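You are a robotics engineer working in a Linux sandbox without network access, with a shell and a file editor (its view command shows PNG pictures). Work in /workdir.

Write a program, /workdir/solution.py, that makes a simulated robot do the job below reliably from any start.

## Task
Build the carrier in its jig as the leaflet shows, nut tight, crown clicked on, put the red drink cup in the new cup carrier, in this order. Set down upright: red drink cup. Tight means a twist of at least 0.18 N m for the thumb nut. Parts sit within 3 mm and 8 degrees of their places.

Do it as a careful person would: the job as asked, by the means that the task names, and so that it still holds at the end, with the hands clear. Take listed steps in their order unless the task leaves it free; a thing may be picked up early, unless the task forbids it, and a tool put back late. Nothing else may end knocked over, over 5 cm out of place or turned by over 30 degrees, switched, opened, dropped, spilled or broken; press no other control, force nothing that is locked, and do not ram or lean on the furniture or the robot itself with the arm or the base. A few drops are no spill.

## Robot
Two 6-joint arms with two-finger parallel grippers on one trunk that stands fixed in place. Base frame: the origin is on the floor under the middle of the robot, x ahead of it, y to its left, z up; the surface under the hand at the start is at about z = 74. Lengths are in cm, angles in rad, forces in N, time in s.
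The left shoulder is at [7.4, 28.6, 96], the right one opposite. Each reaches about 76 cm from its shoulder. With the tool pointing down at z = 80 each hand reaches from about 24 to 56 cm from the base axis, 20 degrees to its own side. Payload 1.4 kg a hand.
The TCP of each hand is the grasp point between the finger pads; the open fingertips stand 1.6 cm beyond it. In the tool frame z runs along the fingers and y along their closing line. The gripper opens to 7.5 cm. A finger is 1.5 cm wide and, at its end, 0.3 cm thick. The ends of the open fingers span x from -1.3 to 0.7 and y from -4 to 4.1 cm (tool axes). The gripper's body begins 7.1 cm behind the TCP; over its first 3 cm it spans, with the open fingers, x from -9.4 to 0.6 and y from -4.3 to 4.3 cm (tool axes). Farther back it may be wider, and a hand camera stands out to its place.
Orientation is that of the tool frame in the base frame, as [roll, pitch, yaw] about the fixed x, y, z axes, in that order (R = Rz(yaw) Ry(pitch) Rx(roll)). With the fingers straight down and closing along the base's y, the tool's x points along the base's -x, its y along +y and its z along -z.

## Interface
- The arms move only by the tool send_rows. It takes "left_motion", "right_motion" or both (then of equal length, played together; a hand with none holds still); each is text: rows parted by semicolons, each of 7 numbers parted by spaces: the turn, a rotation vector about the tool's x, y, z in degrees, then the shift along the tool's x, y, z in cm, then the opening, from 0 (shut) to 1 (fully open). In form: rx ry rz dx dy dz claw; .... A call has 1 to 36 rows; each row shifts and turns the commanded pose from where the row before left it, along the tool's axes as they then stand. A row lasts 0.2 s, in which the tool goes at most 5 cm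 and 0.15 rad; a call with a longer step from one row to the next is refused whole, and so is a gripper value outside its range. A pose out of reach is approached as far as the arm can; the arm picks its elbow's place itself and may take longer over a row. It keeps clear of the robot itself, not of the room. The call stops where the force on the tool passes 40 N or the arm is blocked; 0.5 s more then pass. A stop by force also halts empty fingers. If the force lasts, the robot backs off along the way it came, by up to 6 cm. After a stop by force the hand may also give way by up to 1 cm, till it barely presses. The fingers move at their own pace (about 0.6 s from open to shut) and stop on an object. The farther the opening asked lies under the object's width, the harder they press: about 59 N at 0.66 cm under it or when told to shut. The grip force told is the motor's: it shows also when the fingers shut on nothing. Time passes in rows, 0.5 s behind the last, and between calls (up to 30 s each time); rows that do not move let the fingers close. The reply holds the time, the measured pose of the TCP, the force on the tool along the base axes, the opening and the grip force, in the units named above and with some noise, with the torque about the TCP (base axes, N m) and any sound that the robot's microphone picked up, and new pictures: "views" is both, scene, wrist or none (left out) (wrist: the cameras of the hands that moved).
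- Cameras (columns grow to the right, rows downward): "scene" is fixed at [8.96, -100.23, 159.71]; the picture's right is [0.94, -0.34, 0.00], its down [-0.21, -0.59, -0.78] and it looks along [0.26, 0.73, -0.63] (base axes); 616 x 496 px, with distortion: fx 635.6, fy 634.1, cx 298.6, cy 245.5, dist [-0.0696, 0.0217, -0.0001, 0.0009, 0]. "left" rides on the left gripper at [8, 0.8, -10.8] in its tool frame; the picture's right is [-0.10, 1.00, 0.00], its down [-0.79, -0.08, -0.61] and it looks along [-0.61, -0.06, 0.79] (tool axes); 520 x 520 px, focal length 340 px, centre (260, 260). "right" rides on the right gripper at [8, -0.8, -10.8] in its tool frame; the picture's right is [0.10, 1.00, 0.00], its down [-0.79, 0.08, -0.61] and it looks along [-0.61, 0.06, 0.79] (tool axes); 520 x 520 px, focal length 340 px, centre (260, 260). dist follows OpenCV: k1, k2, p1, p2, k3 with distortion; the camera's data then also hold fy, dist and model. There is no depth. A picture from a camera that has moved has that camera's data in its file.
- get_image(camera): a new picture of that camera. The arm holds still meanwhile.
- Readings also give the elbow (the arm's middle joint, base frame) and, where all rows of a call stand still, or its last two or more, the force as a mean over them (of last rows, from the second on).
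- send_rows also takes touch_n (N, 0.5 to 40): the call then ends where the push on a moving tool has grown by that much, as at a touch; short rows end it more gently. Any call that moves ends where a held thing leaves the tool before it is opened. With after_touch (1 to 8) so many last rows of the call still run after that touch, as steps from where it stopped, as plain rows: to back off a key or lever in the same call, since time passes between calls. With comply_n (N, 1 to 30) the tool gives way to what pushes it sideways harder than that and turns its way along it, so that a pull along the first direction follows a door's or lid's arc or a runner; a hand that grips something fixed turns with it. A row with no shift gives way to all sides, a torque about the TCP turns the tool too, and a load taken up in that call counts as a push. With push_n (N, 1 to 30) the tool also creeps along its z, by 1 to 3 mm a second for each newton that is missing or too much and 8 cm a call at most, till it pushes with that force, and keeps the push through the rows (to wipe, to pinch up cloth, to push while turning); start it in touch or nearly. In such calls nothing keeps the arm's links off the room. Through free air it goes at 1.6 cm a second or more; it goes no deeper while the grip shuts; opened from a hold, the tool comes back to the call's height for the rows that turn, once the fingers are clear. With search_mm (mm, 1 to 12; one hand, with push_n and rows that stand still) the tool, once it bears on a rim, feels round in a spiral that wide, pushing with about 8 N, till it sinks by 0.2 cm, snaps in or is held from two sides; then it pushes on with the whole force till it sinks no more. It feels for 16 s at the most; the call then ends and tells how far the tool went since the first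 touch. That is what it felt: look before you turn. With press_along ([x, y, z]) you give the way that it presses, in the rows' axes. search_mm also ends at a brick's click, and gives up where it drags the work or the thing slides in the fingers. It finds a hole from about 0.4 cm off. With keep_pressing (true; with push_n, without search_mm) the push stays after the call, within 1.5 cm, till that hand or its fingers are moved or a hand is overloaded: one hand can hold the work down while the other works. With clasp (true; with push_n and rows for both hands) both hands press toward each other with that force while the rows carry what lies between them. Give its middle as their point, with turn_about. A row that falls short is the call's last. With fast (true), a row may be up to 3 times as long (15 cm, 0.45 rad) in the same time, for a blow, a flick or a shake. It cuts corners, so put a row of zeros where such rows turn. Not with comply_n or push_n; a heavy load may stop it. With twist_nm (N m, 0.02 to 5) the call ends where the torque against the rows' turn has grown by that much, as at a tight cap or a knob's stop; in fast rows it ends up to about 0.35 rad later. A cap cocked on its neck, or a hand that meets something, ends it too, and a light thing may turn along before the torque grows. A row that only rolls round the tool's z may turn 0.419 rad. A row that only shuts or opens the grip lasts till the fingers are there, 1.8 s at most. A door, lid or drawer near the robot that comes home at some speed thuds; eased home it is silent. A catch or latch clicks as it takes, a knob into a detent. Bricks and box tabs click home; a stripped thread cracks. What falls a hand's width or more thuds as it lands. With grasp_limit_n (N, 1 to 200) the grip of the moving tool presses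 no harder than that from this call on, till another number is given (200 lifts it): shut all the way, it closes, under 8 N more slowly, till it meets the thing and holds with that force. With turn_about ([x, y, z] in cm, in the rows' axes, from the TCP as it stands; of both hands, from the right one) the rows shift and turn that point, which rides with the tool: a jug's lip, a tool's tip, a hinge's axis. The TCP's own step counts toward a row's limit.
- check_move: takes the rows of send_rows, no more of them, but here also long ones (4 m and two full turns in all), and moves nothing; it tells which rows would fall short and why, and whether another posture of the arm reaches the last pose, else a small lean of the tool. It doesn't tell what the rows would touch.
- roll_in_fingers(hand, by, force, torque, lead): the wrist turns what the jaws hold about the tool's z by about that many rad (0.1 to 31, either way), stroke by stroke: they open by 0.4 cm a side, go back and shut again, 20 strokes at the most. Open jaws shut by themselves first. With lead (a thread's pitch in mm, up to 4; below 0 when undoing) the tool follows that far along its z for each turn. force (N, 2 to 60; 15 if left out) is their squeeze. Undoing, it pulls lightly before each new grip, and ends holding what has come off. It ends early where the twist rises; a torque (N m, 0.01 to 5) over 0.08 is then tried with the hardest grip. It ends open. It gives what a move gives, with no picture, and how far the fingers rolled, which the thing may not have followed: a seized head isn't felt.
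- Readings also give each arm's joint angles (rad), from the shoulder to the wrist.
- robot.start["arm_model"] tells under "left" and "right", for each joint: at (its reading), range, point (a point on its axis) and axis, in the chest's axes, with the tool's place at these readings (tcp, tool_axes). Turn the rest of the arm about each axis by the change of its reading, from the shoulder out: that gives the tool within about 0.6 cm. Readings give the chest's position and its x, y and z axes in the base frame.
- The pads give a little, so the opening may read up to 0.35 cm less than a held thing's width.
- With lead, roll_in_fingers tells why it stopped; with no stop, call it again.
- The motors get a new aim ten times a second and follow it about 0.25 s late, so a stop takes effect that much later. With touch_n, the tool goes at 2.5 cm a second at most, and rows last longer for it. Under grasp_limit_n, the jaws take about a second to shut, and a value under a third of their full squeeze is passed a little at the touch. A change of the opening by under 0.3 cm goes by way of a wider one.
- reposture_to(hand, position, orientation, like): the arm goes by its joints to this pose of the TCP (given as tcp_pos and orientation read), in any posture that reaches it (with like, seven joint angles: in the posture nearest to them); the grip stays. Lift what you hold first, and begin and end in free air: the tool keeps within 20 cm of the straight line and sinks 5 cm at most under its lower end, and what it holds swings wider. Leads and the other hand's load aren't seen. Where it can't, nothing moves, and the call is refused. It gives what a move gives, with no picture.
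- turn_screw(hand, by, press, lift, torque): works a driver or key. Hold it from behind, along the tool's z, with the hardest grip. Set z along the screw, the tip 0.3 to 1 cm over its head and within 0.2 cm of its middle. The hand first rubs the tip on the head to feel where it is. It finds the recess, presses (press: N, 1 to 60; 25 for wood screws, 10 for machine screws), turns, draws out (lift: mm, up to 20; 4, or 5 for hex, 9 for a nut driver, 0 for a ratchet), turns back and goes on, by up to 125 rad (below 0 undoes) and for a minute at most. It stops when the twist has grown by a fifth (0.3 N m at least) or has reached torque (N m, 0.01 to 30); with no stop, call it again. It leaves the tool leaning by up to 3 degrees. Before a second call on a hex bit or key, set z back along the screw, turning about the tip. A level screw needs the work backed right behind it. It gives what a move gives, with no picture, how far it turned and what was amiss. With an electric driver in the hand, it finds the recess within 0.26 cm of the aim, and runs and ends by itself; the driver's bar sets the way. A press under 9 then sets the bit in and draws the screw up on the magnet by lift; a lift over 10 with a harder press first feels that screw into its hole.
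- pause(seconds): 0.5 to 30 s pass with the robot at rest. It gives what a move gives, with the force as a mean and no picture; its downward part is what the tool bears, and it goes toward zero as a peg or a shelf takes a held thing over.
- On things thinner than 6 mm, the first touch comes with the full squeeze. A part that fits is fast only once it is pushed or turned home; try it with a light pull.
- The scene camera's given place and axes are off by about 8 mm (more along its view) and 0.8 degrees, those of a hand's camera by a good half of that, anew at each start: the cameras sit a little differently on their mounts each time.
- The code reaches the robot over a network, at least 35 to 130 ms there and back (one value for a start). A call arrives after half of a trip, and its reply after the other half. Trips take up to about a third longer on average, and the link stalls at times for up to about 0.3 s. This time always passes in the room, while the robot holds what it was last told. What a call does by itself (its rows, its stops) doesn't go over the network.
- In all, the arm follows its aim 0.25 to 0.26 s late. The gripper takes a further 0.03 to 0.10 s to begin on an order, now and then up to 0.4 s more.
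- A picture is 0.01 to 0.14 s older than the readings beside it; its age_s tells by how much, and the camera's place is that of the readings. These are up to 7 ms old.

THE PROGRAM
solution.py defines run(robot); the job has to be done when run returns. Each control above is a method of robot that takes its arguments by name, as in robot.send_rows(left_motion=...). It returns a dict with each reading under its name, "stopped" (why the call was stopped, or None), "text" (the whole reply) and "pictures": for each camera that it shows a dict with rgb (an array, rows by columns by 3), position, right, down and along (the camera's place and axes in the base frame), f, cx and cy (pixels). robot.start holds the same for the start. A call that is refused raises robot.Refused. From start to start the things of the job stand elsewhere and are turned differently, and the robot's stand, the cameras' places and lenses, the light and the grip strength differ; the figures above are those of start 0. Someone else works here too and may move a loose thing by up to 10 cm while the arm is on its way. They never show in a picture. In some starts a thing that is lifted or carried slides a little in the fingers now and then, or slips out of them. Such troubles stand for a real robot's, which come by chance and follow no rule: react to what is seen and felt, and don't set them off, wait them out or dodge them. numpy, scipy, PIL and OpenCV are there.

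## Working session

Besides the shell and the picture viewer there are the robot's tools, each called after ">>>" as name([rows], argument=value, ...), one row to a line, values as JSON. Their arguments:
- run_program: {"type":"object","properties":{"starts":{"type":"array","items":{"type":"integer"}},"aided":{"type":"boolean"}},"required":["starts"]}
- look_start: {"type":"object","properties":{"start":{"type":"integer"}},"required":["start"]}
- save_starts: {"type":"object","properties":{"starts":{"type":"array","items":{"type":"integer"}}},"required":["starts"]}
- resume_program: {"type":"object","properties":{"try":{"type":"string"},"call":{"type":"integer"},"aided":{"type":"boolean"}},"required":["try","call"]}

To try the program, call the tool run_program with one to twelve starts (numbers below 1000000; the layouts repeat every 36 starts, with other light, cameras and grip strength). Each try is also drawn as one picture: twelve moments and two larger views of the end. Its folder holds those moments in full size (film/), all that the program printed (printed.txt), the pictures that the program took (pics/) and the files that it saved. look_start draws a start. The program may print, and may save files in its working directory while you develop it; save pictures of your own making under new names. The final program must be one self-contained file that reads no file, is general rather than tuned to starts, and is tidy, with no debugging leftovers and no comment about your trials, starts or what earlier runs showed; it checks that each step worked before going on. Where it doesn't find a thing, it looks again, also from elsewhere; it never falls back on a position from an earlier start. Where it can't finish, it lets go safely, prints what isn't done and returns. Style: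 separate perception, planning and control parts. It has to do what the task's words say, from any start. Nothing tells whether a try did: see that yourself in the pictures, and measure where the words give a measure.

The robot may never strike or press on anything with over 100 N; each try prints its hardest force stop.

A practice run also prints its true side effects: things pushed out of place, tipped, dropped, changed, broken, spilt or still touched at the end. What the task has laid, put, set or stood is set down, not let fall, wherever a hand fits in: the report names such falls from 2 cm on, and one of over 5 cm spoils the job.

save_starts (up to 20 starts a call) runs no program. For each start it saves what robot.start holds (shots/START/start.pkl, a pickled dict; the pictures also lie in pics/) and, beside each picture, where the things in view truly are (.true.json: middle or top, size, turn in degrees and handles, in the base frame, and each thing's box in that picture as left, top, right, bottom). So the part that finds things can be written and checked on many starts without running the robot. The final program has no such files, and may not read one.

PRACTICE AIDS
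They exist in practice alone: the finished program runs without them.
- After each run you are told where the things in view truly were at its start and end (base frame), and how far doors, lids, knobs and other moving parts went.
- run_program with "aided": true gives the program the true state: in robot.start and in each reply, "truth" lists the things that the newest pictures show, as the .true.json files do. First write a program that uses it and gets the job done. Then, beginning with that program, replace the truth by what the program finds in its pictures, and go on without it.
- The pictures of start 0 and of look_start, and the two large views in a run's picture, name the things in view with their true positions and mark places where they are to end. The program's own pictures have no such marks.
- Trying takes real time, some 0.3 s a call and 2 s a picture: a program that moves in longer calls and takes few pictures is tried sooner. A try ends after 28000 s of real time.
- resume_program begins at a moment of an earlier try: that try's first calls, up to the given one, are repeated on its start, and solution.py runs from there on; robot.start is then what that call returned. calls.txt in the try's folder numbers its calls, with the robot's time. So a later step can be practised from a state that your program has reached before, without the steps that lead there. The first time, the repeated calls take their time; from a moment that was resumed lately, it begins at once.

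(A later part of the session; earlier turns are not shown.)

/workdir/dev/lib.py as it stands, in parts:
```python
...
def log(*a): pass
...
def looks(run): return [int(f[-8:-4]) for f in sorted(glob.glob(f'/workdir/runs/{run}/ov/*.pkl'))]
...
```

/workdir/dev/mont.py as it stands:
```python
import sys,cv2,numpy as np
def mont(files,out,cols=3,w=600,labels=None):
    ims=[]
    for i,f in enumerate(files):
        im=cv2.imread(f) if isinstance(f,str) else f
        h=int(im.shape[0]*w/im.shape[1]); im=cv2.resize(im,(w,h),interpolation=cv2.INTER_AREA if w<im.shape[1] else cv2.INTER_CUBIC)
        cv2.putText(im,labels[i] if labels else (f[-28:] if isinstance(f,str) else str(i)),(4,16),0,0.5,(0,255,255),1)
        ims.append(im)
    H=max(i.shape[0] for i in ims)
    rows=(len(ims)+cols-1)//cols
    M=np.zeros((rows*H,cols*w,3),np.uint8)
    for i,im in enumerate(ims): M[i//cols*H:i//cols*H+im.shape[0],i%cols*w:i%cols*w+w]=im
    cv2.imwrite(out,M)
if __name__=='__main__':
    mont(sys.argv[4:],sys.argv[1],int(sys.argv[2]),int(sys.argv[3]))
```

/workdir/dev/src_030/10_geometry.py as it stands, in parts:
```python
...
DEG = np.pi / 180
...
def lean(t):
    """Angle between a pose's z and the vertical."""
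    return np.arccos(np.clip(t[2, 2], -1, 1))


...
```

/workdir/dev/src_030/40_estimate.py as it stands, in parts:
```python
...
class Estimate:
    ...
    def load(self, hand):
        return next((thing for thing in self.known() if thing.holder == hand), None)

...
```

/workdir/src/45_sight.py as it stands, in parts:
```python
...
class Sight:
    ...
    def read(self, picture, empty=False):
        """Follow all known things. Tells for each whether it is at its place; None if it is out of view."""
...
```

```bash
cd /workdir; cat src/20_parts.py; cat src/40_estimate.py
```

```text
# ======================================================================================
# What the parts and the gripper look like, and where the parts belong
# ======================================================================================

TABLE = 74.0
APRON = 20.5  # from the table's front edge to the middle of the jig


class Outline:
    """A convex level contour: points on it, their outward normals, and bounding lines."""

    def __init__(self, points, normals, at, radius=None, corners=()):
        self.points, self.normals, self.at, self.radius = points + at, normals, np.array(at, float), radius
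        self.corners = corners
        angles = np.arange(24) * 15 * DEG
        self.sides = np.c_[np.cos(angles), np.sin(angles)]
        self.reach = (self.points @ self.sides.T).max(0)


def circle(radius, at=(0, 0)):
    count = int(np.clip(radius * 20, 20, 72))
    angles = (np.arange(count) + 0.5) * 2 * np.pi / count
    normals = np.c_[np.cos(angles), np.sin(angles)]
    return Outline(radius * normals, normals, at, radius)


def box(length, width, at=(0, 0), corner=0.0):
    points, normals = [], []
    for normal, half, side in (((1, 0), length / 2, width), ((0, 1), width / 2, length)):
        count = int(np.clip(side * 4, 3, 22))
        along = ((np.arange(count) + 0.5) / count - 0.5) * (side - 2 * corner)
        row = half * np.array(normal) + along[:, None] * normal[::-1]
        points += [row, -row]
        normals += [np.tile(normal, (count, 1)), -np.tile(normal, (count, 1))]
    corners = [] if corner else [np.array(signs) * (length, width) / 2 for signs in itertools.product((-1, 1), repeat=2)]
    return Outline(np.vstack(points), np.vstack(normals).astype(float), at, corners=corners)


def cut_circle(radius, width):
    """A circle with two flats that face along x."""
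    arcs, flats = circle(radius), box(width, 2 * np.sqrt(radius ** 2 - width ** 2 / 4))
    on_arc, on_flat = abs(arcs.points[:, 0]) < width / 2, flats.normals[:, 0] != 0
    return Outline(np.vstack([arcs.points[on_arc], flats.points[on_flat]]),
                   np.vstack([arcs.normals[on_arc], flats.normals[on_flat]]), (0, 0))


@dataclass
class Solid:
    """An outline drawn up from one height to another, growing by flare on the way.

    tone tells how its inside differs from what surrounds it in a picture."""
    outline: Outline
    bottom: float
    top: float
    tone: str = None
    holes: tuple = ()
    flare: float = 0.0
    creases: bool = True
    weight: float = 1.0
    clear: bool = False

    def __post_init__(self):
        slope = self.flare / (self.top - self.bottom)
        sides = np.c_[self.outline.sides, np.full(len(self.outline.sides), -slope)]
        self.slope = slope
        self.normals = np.vstack([sides, Z, -Z])
        self.offsets = np.r_[self.outline.reach - slope * self.bottom, self.top, -self.bottom]

    def depth(self, points):
        """How far points lie inside it (below zero: outside)."""
        depth = (self.offsets - points @ self.normals.T).min(-1)
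        for hole in self.holes:
            depth = np.minimum(depth, -(hole.offsets - points @ hole.normals.T)[..., :-2].min(-1)
                               + 9 * (points[..., 2] < hole.bottom - 1e-3))
        return depth

    def span(self, points, rays, margin):
        """Where the lines from points along rays enter and leave it."""
        left, rate = self.offsets + margin - points @ self.normals.T, rays @ self.normals.T
        at = left / np.where(abs(rate) < 1e-9, 1e-9, rate)
        return np.where(rate < 0, at, 0).max(1), np.where(rate >= 0, at, 1e3).min(1)

    def hides(self, points, eye):
        rays = unit(eye - points)
        enter, leave = self.span(points, rays, -0.05)
        length = leave - enter
        for hole in self.holes:
            hole_enter, hole_leave = hole.span(points, rays, 0.03)
            length -= np.maximum(np.minimum(leave, hole_leave) - np.maximum(enter, hole_enter), 0)
        return length > 0.03

    def contours(self, eye):
        """Its edges as seen from eye: (points, tangents, outward directions, tone, weight)."""
        outline, found = self.outline, []
        for z, up in ((self.bottom, -1), (self.top, 1)):
            points, tangents, side = self.rim(z)
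            cap_shows, side_shows = (eye[2] - z) * up > 0, ((eye - points) * side).sum(1) > 0
            profile, crease = side_shows != cap_shows, side_shows & cap_shows & self.creases
            out = side + up * Z
            found.append((points[profile], tangents[profile], out[profile], self.tone, 1.0))
            found.append((points[crease], tangents[crease], out[crease], "any", 0.4))
            for hole in self.holes:
                if cap_shows and hole.bottom <= z <= hole.top and hole.tone:
                    points, tangents, side = hole.rim(z)
                    keep = np.ones(len(points), bool)
                    for other in self.holes:
                        keep &= (other is hole) | (other.depth(points - up * 0.2 * Z) < -0.05)
                    found.append((points[keep], tangents[keep], side[keep], hole.tone, -0.7))
        count = int(np.clip((self.top - self.bottom) * 3.5, 0, 10))
        rises = (np.arange(count) + 0.5) / max(count, 1) * (self.top - self.bottom)
        for corner in outline.corners:
            faces = np.sign(corner) * (eye[:2] - outline.at - corner) > 0
            if faces[0] != faces[1]:
                points = np.r_[outline.at + corner, self.bottom] + rises[:, None] * Z
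                out = np.r_[np.sign(corner), 0]
                found.append((points, np.tile(Z, (count, 1)), np.tile(out, (count, 1)), self.tone, 1.0))
        if outline.radius:
            toward = eye[:2] - outline.at
            cosine = (outline.radius + self.slope * (eye[2] - self.bottom)) / max(np.hypot(*toward), 1e-6)
            for sign in (-1, 1) if abs(cosine) < 0.97 else ():
                out = rot((np.arctan2(toward[1], toward[0]) + sign * np.arccos(cosine)) * Z) @ X
                tangent = Z + self.slope * out
                points = np.r_[outline.at, self.bottom] + outline.radius * out + rises[:, None] * tangent
                found.append((points, np.tile(tangent, (count, 1)), np.tile(out, (count, 1)), self.tone, 1.0))
        return [(*contour[:4], contour[4] * self.weight) for contour in found if self.tone]

    def rim(self, z):
        outline, count = self.outline, len(self.outline.points)
        points = np.c_[outline.points + outline.normals * self.slope * (z - self.bottom), np.full(count, z)]
        tangents = np.c_[-outline.normals[:, 1], outline.normals[:, 0], np.zeros(count)]
        return points, tangents, np.c_[outline.normals, np.full(count, -self.slope)]


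@dataclass
class Shape:
    """A part, with its origin in the middle of its underside. Turned by period it looks the same.

    One that may topple has a waist: the height at which it is held across. Reversible, it has no top side.
    swivel tells how readily it turns in the fingers."""
    solids: list
    radius: float
    height: float
    period: float = 0.0
    colour: str = None
    waist: float = None
    reversible: bool = False
    swivel: float = 1.0

    def __post_init__(self):
        self.points = np.vstack([solid.rim(z)[0][::3] for solid in self.solids for z in (solid.bottom, solid.top)])

    @property
    def flat(self):
        """The jig and the boards, on which other things lie."""
        return self.radius > 7


SHAPES = {
    "jig": Shape([Solid(box(15.02, 15.02, corner=1.0), 0.15, 1.5, "blue", (
        Solid(circle(5.2), 1.2, 1.5, "dark"), Solid(box(2.4, 1.05, (6.3, 0)), 1.2, 1.5)))],
        7.5, 1.5, np.pi / 2, "blue"),
    "sole board": Shape([Solid(box(24, 26, corner=0.8), 0, 1.2, "dark", creases=False)], 13, 1.2, np.pi),
    "crown board": Shape([Solid(box(24, 15, corner=0.8), 0, 1.2, "dark", creases=False)], 10, 1.2, np.pi),
    "sole": Shape([Solid(circle(5.03), 0.15, 0.4, "brown"),
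                   Solid(box(1.57, 2.16), 0.4, 2.63, "any", weight=0.6),
                   Solid(circle(0.4), 2.65, 5.0, "any", creases=False),
                   Solid(box(0.7, 0.8, (5.35, 0)), 0.2, 0.4, "any", creases=False, weight=0.7),
                   Solid(box(0.96, 0.8, (6.15, 0)), 0.2, 2.33, "any", weight=0.6)], 5.0, 5.1, 2 * np.pi, "brown"),
    "ballast": Shape([Solid(cut_circle(4.32, 5.22), 0.05, 0.95, "any", (
        Solid(circle(0.855, (0, 2.62)), 0, 1.0, "any"), Solid(circle(0.855, (0, -2.62)), 0, 1.0, "any"),
        Solid(box(1.74, 2.34), 0, 1.0, "any")))], 4.3, 1.0, np.pi),
    "magnet": Shape([Solid(circle(0.79), 0.1, 1.91, "red", creases=False)], 0.8, 2.0, 0, "red", 1.0, True),
    "shell": Shape([Solid(circle(5.355), 0.1, 4.0, "light", (
        Solid(circle(4.96), 2.5, 4.0, "any"), Solid(circle(4.96), 0, 2.25))),
        Solid(circle(4.96), 2.25, 2.54, "none", (Solid(circle(0.44), 2.25, 2.54, "dark"),), creases=False)], 5.36, 4.0),
    "washer": Shape([Solid(circle(1.6), 0.06, 0.34, "green", (Solid(circle(0.47), 0, 0.4, "any"),), creases=False)],
                    1.6, 0.4, colour="green"),
    "nut": Shape([Solid(circle(0.79), 0, 0.58, "any", (Solid(circle(0.46), 0, 0.5, "any"),), weight=0.8),
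                  Solid(circle(1.365), 0.58, 1.56, "gold", (Solid(circle(0.44), 0.6, 1.6, "any"),), creases=False)],
                 1.35, 1.6, 0, "gold", 1.05),
    "crown": Shape([Solid(circle(4.89), 0.1, 1.42, "light"),
                    Solid(circle(4.13), 1.42, 3.6, "any", (Solid(circle(3.0), 2.6, 3.6, "any", flare=0.78),), flare=-0.1),
                    Solid(circle(3.0), 2.4, 2.6, "any", creases=False, weight=0.6)], 4.89, 3.6),
    "cup": Shape([Solid(circle(2.85), 0.25, 6.0, "dark", flare=0.47, creases=False),
                  Solid(circle(4.13), 8.09, 8.15, "dark", (Solid(circle(3.6), 8, 9),), creases=False, weight=0.7),
                  Solid(circle(3.5), 6.0, 8.1, None, (Solid(circle(3.4), 6.0, 8.1, flare=0.25),), flare=0.35, clear=True)],
                 3.85, 8.2, colour="drink", swivel=0.15),
}
DRINK_LEVEL, DRINK_RADIUS = 6.0, 3.25


@dataclass
class Seat:
    """Where a part belongs on its base, and heights over that: it is free of all from clear on, meets its guide at
    entry, is caught in it below caught, is let go at rest, and is put in below home. play is its room to the sides."""
    base: str
    offset: tuple
    clear: float
    entry: float
    caught: float
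    rest: float
    home: float
    play: float


SEATS = {
    "sole": Seat("jig", (0, 0, 1.2), 0.8, 0.3, 0.19, -0.3, 0.22, 0.2),
    "ballast": Seat("sole", (0, 0, 0.4), 4.7, 2.25, 1.85, -0.2, 0.35, 0.075),
    "magnet 1": Seat("ballast", (0, 2.61, 0), 1.0, 1.0, 0.82, -0.1, 0.5, 0.05),
    "magnet 2": Seat("ballast", (0, -2.61, 0), 1.0, 1.0, 0.82, -0.1, 0.5, 0.05),
    "shell": Seat("sole", (0, 0, 0.4), 4.7, 2.45, 2.05, -0.2, 0.3, 0.04),
    "washer": Seat("sole", (0, 0, 2.9), 2.2, 2.2, 1.8, 0.4, 0.5, 0.05),
    "nut": Seat("sole", (0, 0, 3.4), 1.7, 1.7, 1.3, 0.6, 1.2, 0.05),
    "crown": Seat("shell", (0, 0, 2.6), 2.1, 1.4, 1.0, -0.1, 0.6, 0.09),
    "cup": Seat("crown", (0, 0, 2.6), 1.0, 1.0, 0.7, -0.2, 0.6, 0.2),
}


def seat_height(name):
    return seat_height(SEATS[name].base) + SEATS[name].offset[2] if name in SEATS else TABLE


# The right hand's camera and the contours of its fingers, in tool axes; the left hand is its mirror image.
# A contour runs from the finger's outer base over its tip to its inner base; y counts from the pad.
CAMERA = pose((7.97, -0.78, -10.77), Rotation.from_matrix(np.array(
    [[0.0975, 0.9952, 0.0], [-0.7869, 0.0772, -0.6122], [-0.6093, 0.0596, 0.7907]]).T).as_matrix())
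FINGERS = np.array([
    [(0.57, -2.31, -4.89), (0.54, -0.71, -0.99), (0.43, -0.26, 1.95), (0.46, 0.04, 1.75),
     (-0.57, 0.04, 1.75), (-1.96, 0.01, 0.42), (-4.43, -0.13, -2.67)],
    [(0.61, 2.51, -5.24), (0.57, 0.80, -1.0), (0.41, 0.41, 1.99), (0.48, 0.06, 1.71),
     (-0.56, 0.05, 1.68), (-1.96, 0.05, 0.07), (-4.34, 0.19, -2.75)]])
FULL_OPENING = 7.5


def camera_mount(hand):
    return CAMERA if hand == "right" else np.diag([1, -1, 1, 1]) @ CAMERA @ np.diag([-1, 1, 1, 1])


def finger_contours(hand, width):
    contours = FINGERS + np.array([-1, 1])[:, None, None] * width / 2 * Y
    return contours if hand == "right" else contours * [1, -1, 1]


# ======================================================================================
# Perception: one Kalman filter for the arms' errors and the places of all things
# ======================================================================================

@dataclass(eq=False)
class Thing:
    """pose is in the base frame, or in the tool frame while a hand holds the thing."""
    name: str
    shape: Shape
    slots: slice
    pose: np.ndarray = None
    holder: str = None
    sightings: int = 0
    misses: int = 0
    built: bool = False
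    last: np.ndarray = None

    @property
    def kind(self):
        return self.name.rstrip(" 12")


class Estimate:
    """The joints read a little wrong: by an offset, by their play, and by an error that wanders."""

    OFFSET, PLAY, WANDER, BASE, MOUNT = slice(0, 6), slice(6, 12), slice(12, 18), slice(18, 21), slice(21, 27)
    WANDER_SIZE = 0.13 * DEG
    ARM_SPREAD = np.r_[np.array([1.2, 1.5, 2, 2.5, 2.5, 2.5]) * DEG, [0.08 * DEG] * 6, [WANDER_SIZE] * 6,
                       1.2, 1.2, 0.8, [0.4 * DEG] * 3, 0.4, 0.3, 0.5]
    NAMES = ("jig", "sole board", "crown board", "sole", "shell", "ballast", "crown", "cup",
             "magnet 1", "magnet 2", "washer", "nut")

    def __init__(self, start):
        size = len(self.ARM_SPREAD)
        self.kinematics = {hand: Kinematics(start, hand) for hand in HANDS}
        self.slots = {hand: np.arange(size) + i * size for i, hand in enumerate(HANDS)}
        self.errors = {hand: np.zeros(size) for hand in HANDS}
        self.joints = {hand: self.kinematics[hand].zero for hand in HANDS}
        self.side = {hand: np.zeros(6) for hand in HANDS}
        self.things = {}
        for i, name in enumerate(self.NAMES):
            first = 2 * size + 6 * i
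            self.things[name] = Thing(name, SHAPES[name.rstrip(" 12")], slice(first, first + 6))
        self.covariance = np.diag(np.r_[self.ARM_SPREAD, self.ARM_SPREAD, np.ones(6 * len(self.NAMES))] ** 2)
        for hand in HANDS:
            self.errors[hand][self.PLAY] = -np.array([0.1, 0.05, 0.05, 0.05, 0.1, 0.1]) * DEG

    def __getitem__(self, name):
        return self.things[name]

    def known(self):
        return [thing for thing in self.things.values() if thing.pose is not None]

    def load(self, hand):
        return next((thing for thing in self.known() if thing.holder == hand), None)

    # ---- the arms

    def moved(self, hand, joints):
        travel = joints - self.joints[hand]
        self.joints[hand] = joints
        self.side[hand] = np.clip(self.side[hand] + travel / (0.12 * DEG), -1, 1)
        kept = np.exp(-(abs(travel) + 0.3 * abs(travel).max()) / (8 * DEG) - 0.01)
        slots = self.slots[hand][self.WANDER]
        self.errors[hand][self.WANDER] *= kept
        self.covariance[slots] *= kept[:, None]
        self.covariance[:, slots] *= kept
        self.covariance[slots, slots] += (1 - kept ** 2) * self.WANDER_SIZE ** 2
        slots = self.slots[hand][self.OFFSET]
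        self.covariance[slots, slots] += abs(travel).mean() * (0.1 * DEG) ** 2

    def joint_error(self, hand):
        errors = self.errors[hand]
        return errors[self.OFFSET] + errors[self.PLAY] * self.side[hand] + errors[self.WANDER]

    def tool(self, hand, joints=None):
        """Where the tool truly is at these readings (left out: the newest)."""
        joints = self.joints[hand] if joints is None else joints
        return shifted(self.kinematics[hand].forward(joints + self.joint_error(hand)), self.errors[hand][self.BASE])

    def readings(self, hand, tools):
        """What the joints read when the tool truly has this pose (or these poses)."""
        return self.kinematics[hand].solve(shifted(tools, -self.errors[hand][self.BASE])) - self.joint_error(hand)

    def mount(self, hand):
        return nudged(camera_mount(hand), self.errors[hand][self.MOUNT])

    def camera(self, hand):
        return self.tool(hand) @ self.mount(hand)

    def place(self, thing):
        return self.tool(thing.holder) @ thing.pose if thing.holder else thing.pose

    # ---- how the filter's errors turn and shift a point

    def tool_rows(self, hand, point):
        rows, slots = np.zeros((6, len(self.covariance))), self.slots[hand]
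        joints = self.kinematics[hand].jacobian(self.joints[hand] + self.joint_error(hand),
                                                point - self.errors[hand][self.BASE])
        rows[:, slots[self.OFFSET]] = rows[:, slots[self.WANDER]] = joints
        rows[:, slots[self.PLAY]] = joints * self.side[hand]
        rows[3:, slots[self.BASE]] = np.eye(3)
        return rows

    def camera_rows(self, hand, point):
        rows, turn = self.tool_rows(hand, point), self.tool(hand)[:3, :3]
        lever = skew(point - self.camera(hand)[:3, 3])
        rows[:, self.slots[hand][self.MOUNT]] = np.block([[turn, np.zeros((3, 3))], [-lever @ turn, turn]])
        return rows

    def thing_rows(self, thing):
        if thing.holder:
            rows = self.tool_rows(thing.holder, self.place(thing)[:3, 3])
            rows[:, thing.slots] = np.kron(np.eye(2), self.tool(thing.holder)[:3, :3])
        else:
            rows = np.zeros((6, len(self.covariance)))
            rows[:, thing.slots] = np.eye(6)
        return rows

    def doubt(self, rows):
        return rows @ self.covariance @ rows.T

    # ---- updates

    def correct(self, change):
        self.covariance = (self.covariance + self.covariance.T) / 2
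        for hand in HANDS:
            self.errors[hand] += change[self.slots[hand]]
        for thing in self.known():
            thing.pose = nudged(thing.pose, change[thing.slots])

    def absorb(self, rows, root, fit):
        gain = np.linalg.solve(root, rows @ self.covariance).T
        self.covariance -= gain @ (np.eye(6) - fit.spread) @ gain.T
        self.correct(gain @ fit.steps)

    def impose(self, rows, change, spread, wary=True):
        """Take in that rows @ errors = change, give or take spread, unless that is far-fetched."""
        total = self.doubt(rows) + np.diag(np.square(spread))
        if wary and change @ np.linalg.solve(total, change) > 16 + 2 * len(change):
            return False
        gain = np.linalg.solve(total, rows @ self.covariance).T
        self.covariance -= gain @ total @ gain.T
        self.correct(gain @ change)
        return True

    def set(self, thing, place, spread):
        """Begin anew with a thing."""
        thing.pose, thing.holder, thing.sightings, thing.misses = place, None, 0, 0
        self.covariance[thing.slots] = self.covariance[:, thing.slots] = 0
        self.loosen(thing, spread)

    def forget(self, thing):
        thing.last, thing.pose, thing.holder, thing.built = self.place(thing), None, None, False

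    def loosen(self, thing, spread):
        self.covariance[thing.slots, thing.slots] += np.diag(np.square(spread))

    def jostle(self, sideways, turn):
        """What is built may have shifted and turned in the jig, all as one."""
        ways = np.zeros((len(self.covariance), 3))
        for thing in self.known():
            if thing.built:
                ways[thing.slots, 0] = turn * np.r_[Z, np.cross(Z, thing.pose[:3, 3] - self["sole"].pose[:3, 3])]
                ways[thing.slots][3:5, 1:] = sideways * np.eye(2)
        self.covariance += ways @ ways.T

    def relative_rows(self, thing, base):
        lever = np.eye(6)
        lever[3:, :3] = -skew(self.place(thing)[:3, 3] - base.pose[:3, 3])
        return self.thing_rows(thing) - lever @ self.thing_rows(base)

    def hand_over(self, thing, holder):
        """From now on the thing rides with that hand, or with None stays where it is."""
        place, rows = self.place(thing), self.thing_rows(thing)
        if holder:
            tool = self.tool(holder)
            rows = np.kron(np.eye(2), tool[:3, :3].T) @ (rows - self.tool_rows(holder, place[:3, 3]))
            place = inverse(tool) @ place
        change = np.eye(len(self.covariance))
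        change[thing.slots] = rows
        self.covariance = change @ self.covariance @ change.T
        thing.pose, thing.holder = place, holder
```

```bash
cd /workdir; cat dev/t_tight.py; python3 dev/t_tight.py 030_start14 470 600 | head -120
```

```text
from lib import *
run,a,b=sys.argv[1],int(sys.argv[2]),int(sys.argv[3])
L=rec(run)
import os
off=int(open(f'/workdir/runs/{run}/n0').read()) if os.path.exists(f'/workdir/runs/{run}/n0') else 0
for n in looks(run):
    if not a<=n<=b: continue
    E,S,pic,d=restore(run,n);h=pic.hand;o=f'{n} '
    for x in d['truth']:
        if x['name'] in('carrier sole','carrier shell','thumb nut'): o+=f"{x['name'][-4:]} {x['centre']} y{x['yaw']:.0f} t{x['tilt']} "
    tip=apply(E.tool(h),TIP)-E['nut'].pose[:3,3]
    print(o,'tip',tip*10,'estlean',round(lean(E['shell'].pose)/DEG,1),'soleh',round((heading(E['sole'].pose)-heading(E['jig'].pose))/DEG))
475 sole [50.4, 5.0, 77.7] y-90 t0 hell [49.6, 5.1, 77.6] y-124 t0  nut [32.4, 5.9, 74.8] y15 t0  tip [-1.34  1.55  2.95] estlean 0.3 soleh 0
477 sole [50.4, 5.0, 77.7] y-90 t0 hell [49.6, 5.1, 77.6] y-124 t0  nut [32.4, 5.9, 74.8] y15 t0  tip [323.51  62.73 722.77] estlean 0.3 soleh 0
479 sole [50.4, 5.0, 77.7] y-90 t0 hell [49.6, 5.1, 77.6] y-124 t0  nut [31.9, 6.3, 76.5] y15 t1  tip [318.56  66.79 739.38] estlean 0.3 soleh 0
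481 sole [50.4, 5.0, 77.7] y-90 t0 hell [49.6, 5.1, 77.6] y-124 t0  nut [49.5, 4.9, 85.1] y36 t2  tip [497.42  51.6  825.85] estlean 0.3 soleh 0
483 sole [50.4, 5.0, 77.7] y-90 t0 hell [49.6, 5.1, 77.6] y-124 t0  nut [49.4, 5.2, 82.0] y37 t1  tip [495.79  55.35 794.63] estlean 0.3 soleh 0
499 sole [50.4, 5.0, 77.7] y-90 t0 hell [49.6, 5.1, 77.6] y-124 t0  nut [49.6, 5.1, 80.7] y36 t1  tip [498.2   53.79 781.54] estlean 0.3 soleh 0
501 sole [50.4, 5.0, 77.7] y-90 t0 hell [49.6, 5.1, 77.6] y-124 t0  nut [49.6, 5.1, 80.2] y36 t1  tip [498.54  53.75 777.22] estlean 0.2 soleh 0
505 sole [50.4, 5.0, 77.7] y-90 t0 hell [49.6, 5.1, 77.6] y-124 t0  nut [49.6, 5.0, 80.1] y37 t0  tip [ 6.04 -2.08 55.91] estlean 0.2 soleh 0
507 sole [50.4, 5.0, 77.7] y-90 t0 hell [49.6, 5.1, 77.6] y-124 t0  nut [49.6, 5.0, 80.1] y37 t0  tip [ 0.12 -3.37 33.69] estlean 0.2 soleh 0
509 sole [50.4, 5.0, 77.7] y-90 t0 hell [49.6, 5.1, 77.6] y-124 t0  nut [49.6, 5.0, 80.1] y37 t0  tip [1.58 0.03 4.15] estlean 0.2 soleh 0
514 sole [50.2, 5.0, 77.7] y-92 t0 hell [49.5, 5.1, 77.6] y-126 t0  nut [49.5, 5.1, 80.1] y-57 t0  tip [-1.46 -2.1   0.85] estlean 0.2 soleh 0
521 sole [50.3, 5.0, 77.7] y-92 t0 hell [49.5, 5.1, 77.6] y-126 t0  nut [49.5, 5.1, 80.1] y-146 t0  tip [-0.86 -3.75  1.97] estlean 0.2 soleh 0
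528 sole [50.3, 5.0, 77.7] y-92 t0 hell [49.5, 5.1, 77.6] y-126 t0  nut [49.5, 5.1, 80.0] y121 t0  tip [ 0.43 -3.15  5.6 ] estlean 0.2 soleh 0
535 sole [50.3, 5.0, 77.7] y-92 t0 hell [49.5, 5.2, 77.6] y-127 t0  nut [49.5, 5.1, 80.0] y25 t0  tip [-5.65 -0.77  4.83] estlean 0.2 soleh 0
542 sole [50.3, 5.0, 77.7] y-92 t0 hell [49.5, 5.1, 77.6] y-127 t0  nut [49.5, 5.1, 80.0] y-72 t0  tip [ 3.07 -5.9   3.74] estlean 0.2 soleh 0
549 sole [50.3, 5.0, 77.7] y-92 t0 hell [49.6, 5.1, 77.6] y-127 t0  nut [49.6, 5.0, 79.9] y-171 t0  tip [-4.61 -3.    2.83] estlean 0.2 soleh 0
556 sole [50.2, 4.7, 77.9] y-120 t2 hell [49.6, 5.1, 77.8] y-156 t2  nut [49.5, 5.1, 80.1] y87 t2  tip [-1.11 -5.3   4.5 ] estlean 1.9 soleh 0
562 sole [50.1, 4.7, 77.9] y-122 t2 hell [49.5, 5.1, 77.8] y-158 t2  nut [49.4, 5.1, 80.1] y-11 t2  tip [-0.72 -3.6   3.38] estlean 1.9 soleh 0
568 sole [50.1, 4.7, 77.9] y-126 t2 hell [49.5, 5.2, 77.8] y-161 t2  nut [49.4, 5.2, 80.0] y-100 t2  tip [-1.   -4.74  5.86] estlean 1.9 soleh 0
574 sole [50.1, 4.6, 77.9] y-129 t2 hell [49.4, 5.1, 77.8] y-165 t2  nut [49.4, 5.2, 80.0] y170 t2  tip [-1.13 -2.47  4.66] estlean 2.0 soleh 0
581 sole [50.1, 4.6, 77.9] y-130 t2 hell [49.4, 5.1, 77.8] y-165 t2  nut [49.4, 5.2, 80.0] y76 t2  tip [-0.34 -3.7   5.3 ] estlean 2.0 soleh 0
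587 sole [50.1, 4.6, 77.9] y-130 t2 hell [49.5, 5.1, 77.8] y-166 t2  nut [49.5, 5.1, 79.9] y-20 t2  tip [-6.13 -0.8   4.02] estlean 2.0 soleh 0
594 sole [50.1, 4.5, 77.9] y-131 t2 hell [49.4, 5.0, 77.8] y-167 t2  nut [49.5, 5.1, 79.9] y-118 t2  tip [ 0.47 -3.67  4.84] estlean 2.0 soleh 0
```

```bash
cd /workdir; cat dev/lib.py; cat dev/lg.sh; cat dev/sum.sh; cat dev/t_x.py; ls dev
```

```text
import sys,glob,time; sys.path.insert(0,'/workdir/dev')
import ex,kin0
from mont import mont
for _f in sorted(glob.glob('/workdir/src/[0-9]*.py')): exec(compile(open(_f).read(),_f,'exec'))
np.set_printoptions(precision=2,suppress=True,linewidth=170)
def overlay(S,pic,things=None,z=1):
    E=S.estimate;im=cv2.resize(pic.rgb[...,::-1].copy(),None,fx=z,fy=z,interpolation=cv2.INTER_CUBIC)
    for t in things or E.known():
        if t.pose is None: continue
        e=S.edges(pic,t,E.place(t))
        if len(e.points)<1: continue
        o,c=e.measure(2.0)
        for u,ok in zip(e.pixels,(abs(o)<1.1)&(c>.3)):
            cv2.circle(im,tuple(np.round(((u+.5)*z-.5)*4).astype(int)),4,(255,0,255) if ok else (255,255,0),-1,cv2.LINE_AA,2)
    return im
TN={'carrier jig':'jig','carrier sole':'sole','ballast weight':'ballast','sensor magnet':'magnet','carrier shell':'shell','washer':'washer','thumb nut':'nut','carrier crown':'crown','red drink cup':'cup','crown parts board':'crown board','sole parts board':'sole board'}
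def terr(t,place,truth):
    c=[x for x in truth if TN.get(x['name'])==t.name.rstrip(' 12')]
    if not c: return None
    m=apply(place,[.8 if t.name=='sole' else 0,0,t.shape.height/2+(.4 if t.name=='crown board' else 0)])
    x=min(c,key=lambda x:np.linalg.norm(m-x['centre']))
    return np.r_[m-x['centre'],wrap(heading(place)-(x['yaw']+90)*DEG,t.shape.period)/DEG if t.shape.period else 0,lean(place)/DEG-x['tilt']]
import pickle,functools
def log(*a): pass
@functools.lru_cache(4)
def rec(run): return ex.load(run)
def restore(run,n):
    """estimate, sight and picture as they were after the look of call n"""
    L=rec(run);ck=sorted(glob.glob(f'/workdir/runs/{run}/ck_*.pkl'));c=pickle.load(open(ck[0],'rb')) if ck else None
    st=c['start'] if c else L[0][2];off=0
    if 'arm_model' not in L[0][2] or L[0][2]['clock']>0.01: off=int(open(f'/workdir/runs/{run}/n0').read())
    S=pickle.load(open(f'/workdir/runs/{run}/ov/{n:04d}.pkl','rb'));E=Estimate(st);vars(E).update(S['est'])
    for k,t in E.things.items(): vars(t).update(S['thing '+k])
    d=L[n-off][2];h,p=list(d['pictures'].items())[0];pic=Picture(p,h,d[h+'_width']);pic.mask_gripper(E.mount(h));pic.mask_deck(E.camera(h))
    return E,Sight(E),pic,d
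def looks(run): return [int(f[-8:-4]) for f in sorted(glob.glob(f'/workdir/runs/{run}/ov/*.pkl'))]
def zoomed(S,pic,t,size=480,pad=1.25,gain=1):
    E=S.estimate;P=E.place(t);cam=E.camera(pic.hand);u=pic.project(cam,apply(P,t.shape.points))
    c=(u.min(0)+u.max(0))/2;r=(u.max(0)-u.min(0)).max()/2*pad+4;z=size/2/r
    M=np.array([[z,0,size/2-z*c[0]],[0,z,size/2-z*c[1]]])
    im=cv2.warpAffine(np.clip(pic.rgb[...,::-1]*float(gain),0,255).astype(np.uint8),M,(size,size),flags=cv2.INTER_CUBIC)
    e=S.edges(pic,t,P)
    if len(e.points):
        o,cl=e.measure(2.0)
        for p,ok in zip(e.pixels@M[:,:2].T+M[:,2],(abs(o)<1.1)&(cl>.3)): cv2.circle(im,tuple(np.round(p*4).astype(int)),5,(255,0,255) if ok else (255,255,0),-1,cv2.LINE_AA,2)
    return im
# lg.sh run start from to
awk -v a=$3 -v b=$4 '$1>=a && $1<=b' /workdir/runs/$1_start$2/log.txt | grep -v "${5:-settle\|orient}" | sed 's/look \(.\) .*| [a-z 12]* true/\1 T/; s/ y[-0-9.]* t/ t/g' | tr -s ' ' | sed 's/\[ /[/g; s/ \]/]/g' | cut -c1-110
for d in /workdir/runs/$1_start${2:-*}; do echo "## ${d##*/}"; awk '
/=====/ && !/over/ {printf "%s%s| %s %s ", (h>1?"x" h " ":""), q, $1, substr($3,1,4); h=0; q=""}
/ hover /{h++}
/ move /{printf "%s ", substr($(NF-2),1,1) int($NF)}
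/ seated\? /{s=$0; sub(/.*\[/,"",s); sub(/\]/,"",s); n=split(s,a," "); q=sprintf("(%.1f %.1f %.0f) ",sqrt(a[1]^2+a[2]^2),a[3],a[4])}
/ tight /{s=$0; sub(/.*\[/,"",s); sub(/\]/,"",s); n=split(s,a," "); printf "z%.1f ",a[3]}
/SOUND/{s=$0; gsub(/.*: .|.}/,"",s); printf "<%s %s> ", $1, s; next}
/TROUBLE|lost|relay|Error|END|flip|NOTE/ && !/lost (sole|crown) board/{s=$0; gsub(/ +/," ",s); sub(/TROUBLE (the )?/,"!",s); printf "{%s} ", substr(s,2,80)}
END{print q}' $d/log.txt; done
from lib import *
run,name,a,b=sys.argv[1],sys.argv[2],int(sys.argv[3]),int(sys.argv[4])
L=rec(run)
import os
off=int(open(f'/workdir/runs/{run}/n0').read()) if os.path.exists(f'/workdir/runs/{run}/n0') else 0
for i in range(a,b):
    n,k,d=L[i-off];h='left' if 'left_motion' in k or k.get('hand')=='left' else 'right'
    tr=[x for x in d.get('truth',[]) if name in x['name'] and 'centre' in x]
    print(i,len(k.get(h+'_motion','').split(';')),round(d['clock'],1),h[0],np.array(d[h+'_tcp_pos']),d[h+'_width'],d[h+'_grip_force'],np.round(d[h+'_force']),d.get('heard') or '',tr and (tr[0]['centre'],tr[0]['tilt']) if d['pictures'] else '')
SAVE
__pycache__
a.txt
b.txt
build.py
c_ballast.png
c_crown.png
c_cup.png
c_jig.png
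c_magnet.png
c_nut.png
c_shell.png
c_sole.png
c_washer.png
cal1.pkl
cal1.py
cal2.pkl
cal2.py
cal3.py
cal4.py
cal_nut.py
calib.py
cfg.json
ex.py
exp_control.py
fing.py
fit0.py
hooks.py
joints.py
kin0.py
lg.sh
lib.py
m1.png
m2.png
mont.py
ov.py
raw.py
scr
shape0.pkl
shape0.py
shape1.py
shape2.py
shapes_p.py
src_017
src_022
src_030
steps.py
steps2.py
sub.py
sum.sh
t_att.py
t_bias.py
t_col.py
t_cup.py
t_cup2.py
t_cup3.py
t_cupfit.py
t_cupplan.py
t_cuprel.py
t_flip.py
t_moved.py
t_near.py
t_oor.py
t_orient.py
t_oval.py
t_oval2.py
t_oval3.py
t_plan.py
t_plan2.py
t_sole.py
t_stat.py
t_sup.py
t_survey.py
t_tight.py
t_x.py
t_z.py
tab.py
why.py
zo.py
zoom.py
```

```bash
cd /workdir; cat dev/hooks.py; cat dev/build.py; ls runs | tr '\n' ' '; ls runs/030_start14 | head -40
```

```text
# ---------------- development hooks ----------------
import sys, os, json, pickle, time, traceback, copy
sys.path.insert(0, '/workdir/dev')
import ex
np.set_printoptions(precision=2, suppress=True, linewidth=200)
_D = dict(n=0, t0=time.time(), robot=None, truth={})
_cut = 0
_LOG = open('log.txt', 'w')
TN={'carrier jig':'jig','carrier sole':'sole','ballast weight':'ballast','sensor magnet':'magnet','carrier shell':'shell','washer':'washer','thumb nut':'nut','carrier crown':'crown','red drink cup':'cup','crown parts board':'crown board','sole parts board':'sole board'}
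def log(*a):
    a = [round(float(x), 2) if isinstance(x, (float, np.floating)) else x for x in a]
    print(f"{_D['n']:4d}", *a, file=_LOG, flush=True)
class _Rec(ex.Rec):
    def save(s, n, k, r):
        if n != 'start': _D['n'] += 1
        ex.Rec.save(s, n, k, r)
        snd = {a: b for a, b in r.items() if 'sound' in a or 'hear' in a}
        if snd: log('SOUND', snd)
def _overlay(S, pic):
    E = S.estimate; im = pic.rgb[..., ::-1].copy()
    for t in E.known():
        e = S.edges(pic, t, E.place(t))
        if len(e.points) < 1: continue
        o, c = e.measure(2.0)
        for u, ok in zip(e.pixels, (abs(o) < 1.1) & (c > .3)):
            cv2.circle(im, tuple(np.round(u * 4).astype(int)), 3, (255, 0, 255) if ok else (255, 255, 0), -1, cv2.LINE_AA, 2)
    return im
def debug_look(job, picture, seen):
    os.makedirs('ov', exist_ok=True)
    cv2.imwrite(f"ov/{_D['n']:04d}.jpg", _overlay(job.sight, picture)[:420])
    E = job.estimate; out = ''
    tr = _D['robot'].last.get('truth') or []
    if isinstance(tr, dict): tr = [x for v in tr.values() for x in (v if isinstance(v, list) else [v])]
    for x in tr:
        if x['name'] == 'carrier jig': _D['jig'] = np.array(x['centre']) * [1, 1, 0] + [0, 0, 74]
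    f = _D.get('focus')
    if f and f in E.things and E[f].pose is not None and 'jig' in _D and E['jig'].pose is not None:
        t = E[f]; P = E.place(t); m = apply(P, [.8 if f == 'sole' else 0, 0, t.shape.height / 2]) - E['jig'].pose[:3, 3]
        c = [x for x in tr if TN.get(x['name']) == f.rstrip(' 12')]
        if c:
            x = min(c, key=lambda x: np.linalg.norm(m + _D['jig'] - x['centre']))
            out = f"| {f} true {np.array(x['centre']) - _D['jig']} y{x['yaw'] + 90} t{x['tilt']} est {m} y{(heading(P) - heading(E['jig'].pose)) / DEG:.1f} t{lean(P) / DEG:.1f}"
    log('  look', picture.hand[0], ' '.join(('' if v else '-') + t.name.replace(' ', '')[:3] + t.name[-1] * (' ' in t.name) for t, v in seen.items() if v is not None and t.pose is not None), out)
    if os.path.exists('/workdir/dev/SAVE'): pickle.dump(_state(job), open(f"ov/{_D['n']:04d}.pkl", 'wb'))
def _plain(v):
    if isinstance(v, dict): return all(_plain(k) and _plain(x) for k, x in v.items())
    if isinstance(v, (list, tuple, set)): return all(map(_plain, v))
    return v is None or isinstance(v, (np.ndarray, np.generic, float, int, str, bool))
def _objs(job):
    return dict(job=job, est=job.estimate, sight=job.sight, plan=job.planner, **{'arm ' + h: a for h, a in job.arms.items()}, **{'thing ' + n: t for n, t in job.estimate.things.items()})
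def _state(job):
    return {k: {a: copy.deepcopy(v) for a, v in vars(o).items() if _plain(v) and a != 'reply'} for k, o in _objs(job).items()}
def debug_mark(job, name, move=None):
    log('=====', name, f"clock {_D['robot'].last['clock']:.0f} real {time.time() - _D['t0']:.0f}")
    if name in job.estimate.things: _D['focus'] = name
    if name in ('tighten', 'click'): _D['focus'] = dict(tighten='nut', click='crown')[name]
    m = move and dict(vars(move), grip=dict(vars(move.grip)))
    pickle.dump(dict(state=_state(job), n=_D['n'], start=_D['start'], name=name, move=m, focus=_D.get('focus'), jig=_D.get('jig')), open(f"ck_{_D['n']:04d}_{name.replace(' ', '_')}.pkl", 'wb'))
    stop = _D['cfg'].get('stop')
    if stop and name == stop: raise SystemExit
_run = run
def run(robot):
    cfg = _D['cfg'] = json.load(open('/workdir/dev/cfg.json'))
    robot = _D['robot'] = _Rec(robot)
    try:
        if 'arm_model' in robot.start and robot.start['clock'] < 0.01:
            _D['start'] = {k: v for k, v in robot.start.items() if k != 'pictures'}
            if cfg.get('script'): exec(open(cfg['script']).read(), dict(globals(), job=Job(robot), robot=robot))
            else: _run(robot)
        else:
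            ck = pickle.load(open(cfg['ck'], 'rb')); _D['n'] = ck['n']; open('n0', 'w').write(str(ck['n'])); _D['focus'] = ck['focus']
            if ck['jig'] is not None: _D['jig'] = ck['jig']
            robot.start = _D['start'] = ck['start']; job = Job(robot)
            for k, o in _objs(job).items(): vars(o).update(ck['state'][k])
            for a in job.arms.values(): a.reply = robot.last
            move = ck['move'] and Move(**dict(ck['move'], grip=Grip(**ck['move']['grip'])))
            if cfg.get('script'): exec(open(cfg['script']).read(), dict(globals(), job=job, move=move, robot=robot))
            else: job.build()
    except SystemExit: pass
    except Exception as e:
        log(traceback.format_exc()); print('EXC', repr(e)[:200])
    log('END', f"clock {robot.last['clock']:.0f} real {time.time() - _D['t0']:.0f}")
import glob,sys,json
src=''.join(open(f).read() for f in sorted(glob.glob('/workdir/src/[0-9]*.py')))
if 'final' in sys.argv:
    src=''.join(l for l in src.splitlines(True) if not l.rstrip().endswith('#D'))
else:
    src+=open('/workdir/dev/hooks.py').read()
    json.dump(dict(a.split('=') for a in sys.argv[1:] if '=' in a),open('/workdir/dev/cfg.json','w'))
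compile(src,'solution.py','exec')
open('/workdir/solution.py','w').write(src)
002_start1 004_start6 005_start0 006_start5 007_start18 007_start25 007_start26 007_start3 007_start30 007_start33 007_start4 007_start9 008_start0 008_start1 008_start3 008_start4 009_start0 009_start1 010_start0 010_start1 010_start11 010_start5 011_start0 011_start1 011_start11 011_start5 012_start1 013_start1 014_start0 014_start1 014_start3 014_start5 015_start0 016_start0 017_start0 017_start1 017_start11 017_start5 018_start1 019_start1 020_start18 020_start30 021_start18 021_start26 021_start3 021_start30 022_start10 022_start18 022_start25 022_start26 022_start3 022_start31 022_start33 022_start4 023_start18 024_start18 025_start33 026_start33 027_start33 028_start33 029_start33 030_start12 030_start13 030_start14 030_start15 030_start16 030_start17 030_start19 030_start2 030_start20 030_start21 030_start7 030_start8 calls.txt
ck_0020_sole.pkl
ck_0042_over_sole.pkl
ck_0212_over_sole.pkl
ck_0224_ballast.pkl
ck_0253_over_ballast.pkl
ck_0267_magnet_1.pkl
ck_0303_over_magnet_1.pkl
ck_0320_magnet_2.pkl
ck_0342_over_magnet_2.pkl
ck_0364_shell.pkl
ck_0385_over_shell.pkl
ck_0409_washer.pkl
ck_0440_over_washer.pkl
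ck_0462_nut.pkl
ck_0483_over_nut.pkl
ck_0505_tighten.pkl
ck_0864_tighten.pkl
ck_0874_tighten.pkl
ck_0902_over_nut.pkl
ck_0944_over_nut.pkl
ck_0966_tighten.pkl
ck_0975_tighten.pkl
ck_1009_crown.pkl
ck_1030_over_crown.pkl
ck_1049_click.pkl
ck_1058_cup.pkl
ck_1085_over_cup.pkl
film
film.png
log.txt
ov
pics
printed.txt
rec.pkl
solution.py
```

```bash
cd /workdir; cat > dev/t_lean.py <<'EOF'
from lib import *
import re
for d in sorted(glob.glob('/workdir/runs/'+sys.argv[1]+'_start*')):
    run=d.split('/')[-1];t=open(d+'/log.txt').read()
    m=re.search(r'(\d+) +===== tighten',t);m2=re.search(r'(\d+) +===== crown',t)
    if not(m and m2): continue
    a,b=int(m[1]),int(m2[1]);o=[];tips=[]
    for n in looks(run):
        if a<=n<=b:
            S=pickle.load(open(f'{d}/ov/{n:04d}.pkl','rb'))
            if S['thing shell']['pose'] is not None: o.append(lean(S['thing shell']['pose'])/DEG)
    mv=re.search(r'stroke (left|right) (\S+) (\S+) (\S+)',t)
    print(run,mv and (mv[1],round(float(mv[3])),round(float(mv[4]))),len(o),'lean med %.1f max %.1f last %.1f'%(np.median(o),max(o),o[-1]))
EOF
cd dev; python3 t_lean.py 030; python3 t_lean.py 02[2-7]
```

```text
030_start12 ('left', 2, 100) 26 lean med 0.2 max 0.3 last 0.3
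030_start13 ('left', 8, 100) 27 lean med 0.1 max 0.3 last 0.1
030_start14 ('left', 6, 100) 65 lean med 1.7 max 2.8 last 1.4
030_start15 ('right', 6, 100) 26 lean med 0.3 max 0.6 last 0.6
030_start16 ('right', 12, 100) 27 lean med 0.2 max 0.2 last 0.2
030_start17 ('left', 2, 100) 27 lean med 0.2 max 0.2 last 0.2
030_start19 ('left', 0, 100) 27 lean med 0.0 max 0.1 last 0.0
030_start2 ('left', 0, 100) 26 lean med 0.2 max 0.2 last 0.2
030_start20 ('right', 0, 100) 27 lean med 0.2 max 0.2 last 0.2
030_start21 ('right', 2, 100) 26 lean med 0.2 max 0.3 last 0.2
030_start7 ('left', 10, 100) 26 lean med 0.1 max 0.2 last 0.1
030_start8 ('left', 14, 70) 35 lean med 0.3 max 0.3 last 0.3
022_start10 ('right', 0, 100) 25 lean med 0.2 max 0.2 last 0.2
022_start18 ('right', 8, 100) 28 lean med 0.3 max 0.3 last 0.3
022_start25 ('right', 6, 100) 27 lean med 0.3 max 0.3 last 0.3
022_start26 ('right', 18, 70) 37 lean med 0.2 max 0.2 last 0.2
022_start3 ('left', 0, 100) 29 lean med 0.2 max 0.2 last 0.2
022_start31 ('left', 22, 70) 35 lean med 0.1 max 0.3 last 0.3
022_start33 ('left', 8, 100) 28 lean med 0.3 max 0.3 last 0.3
022_start4 ('left', 8, 100) 27 lean med 0.1 max 0.1 last 0.1
```

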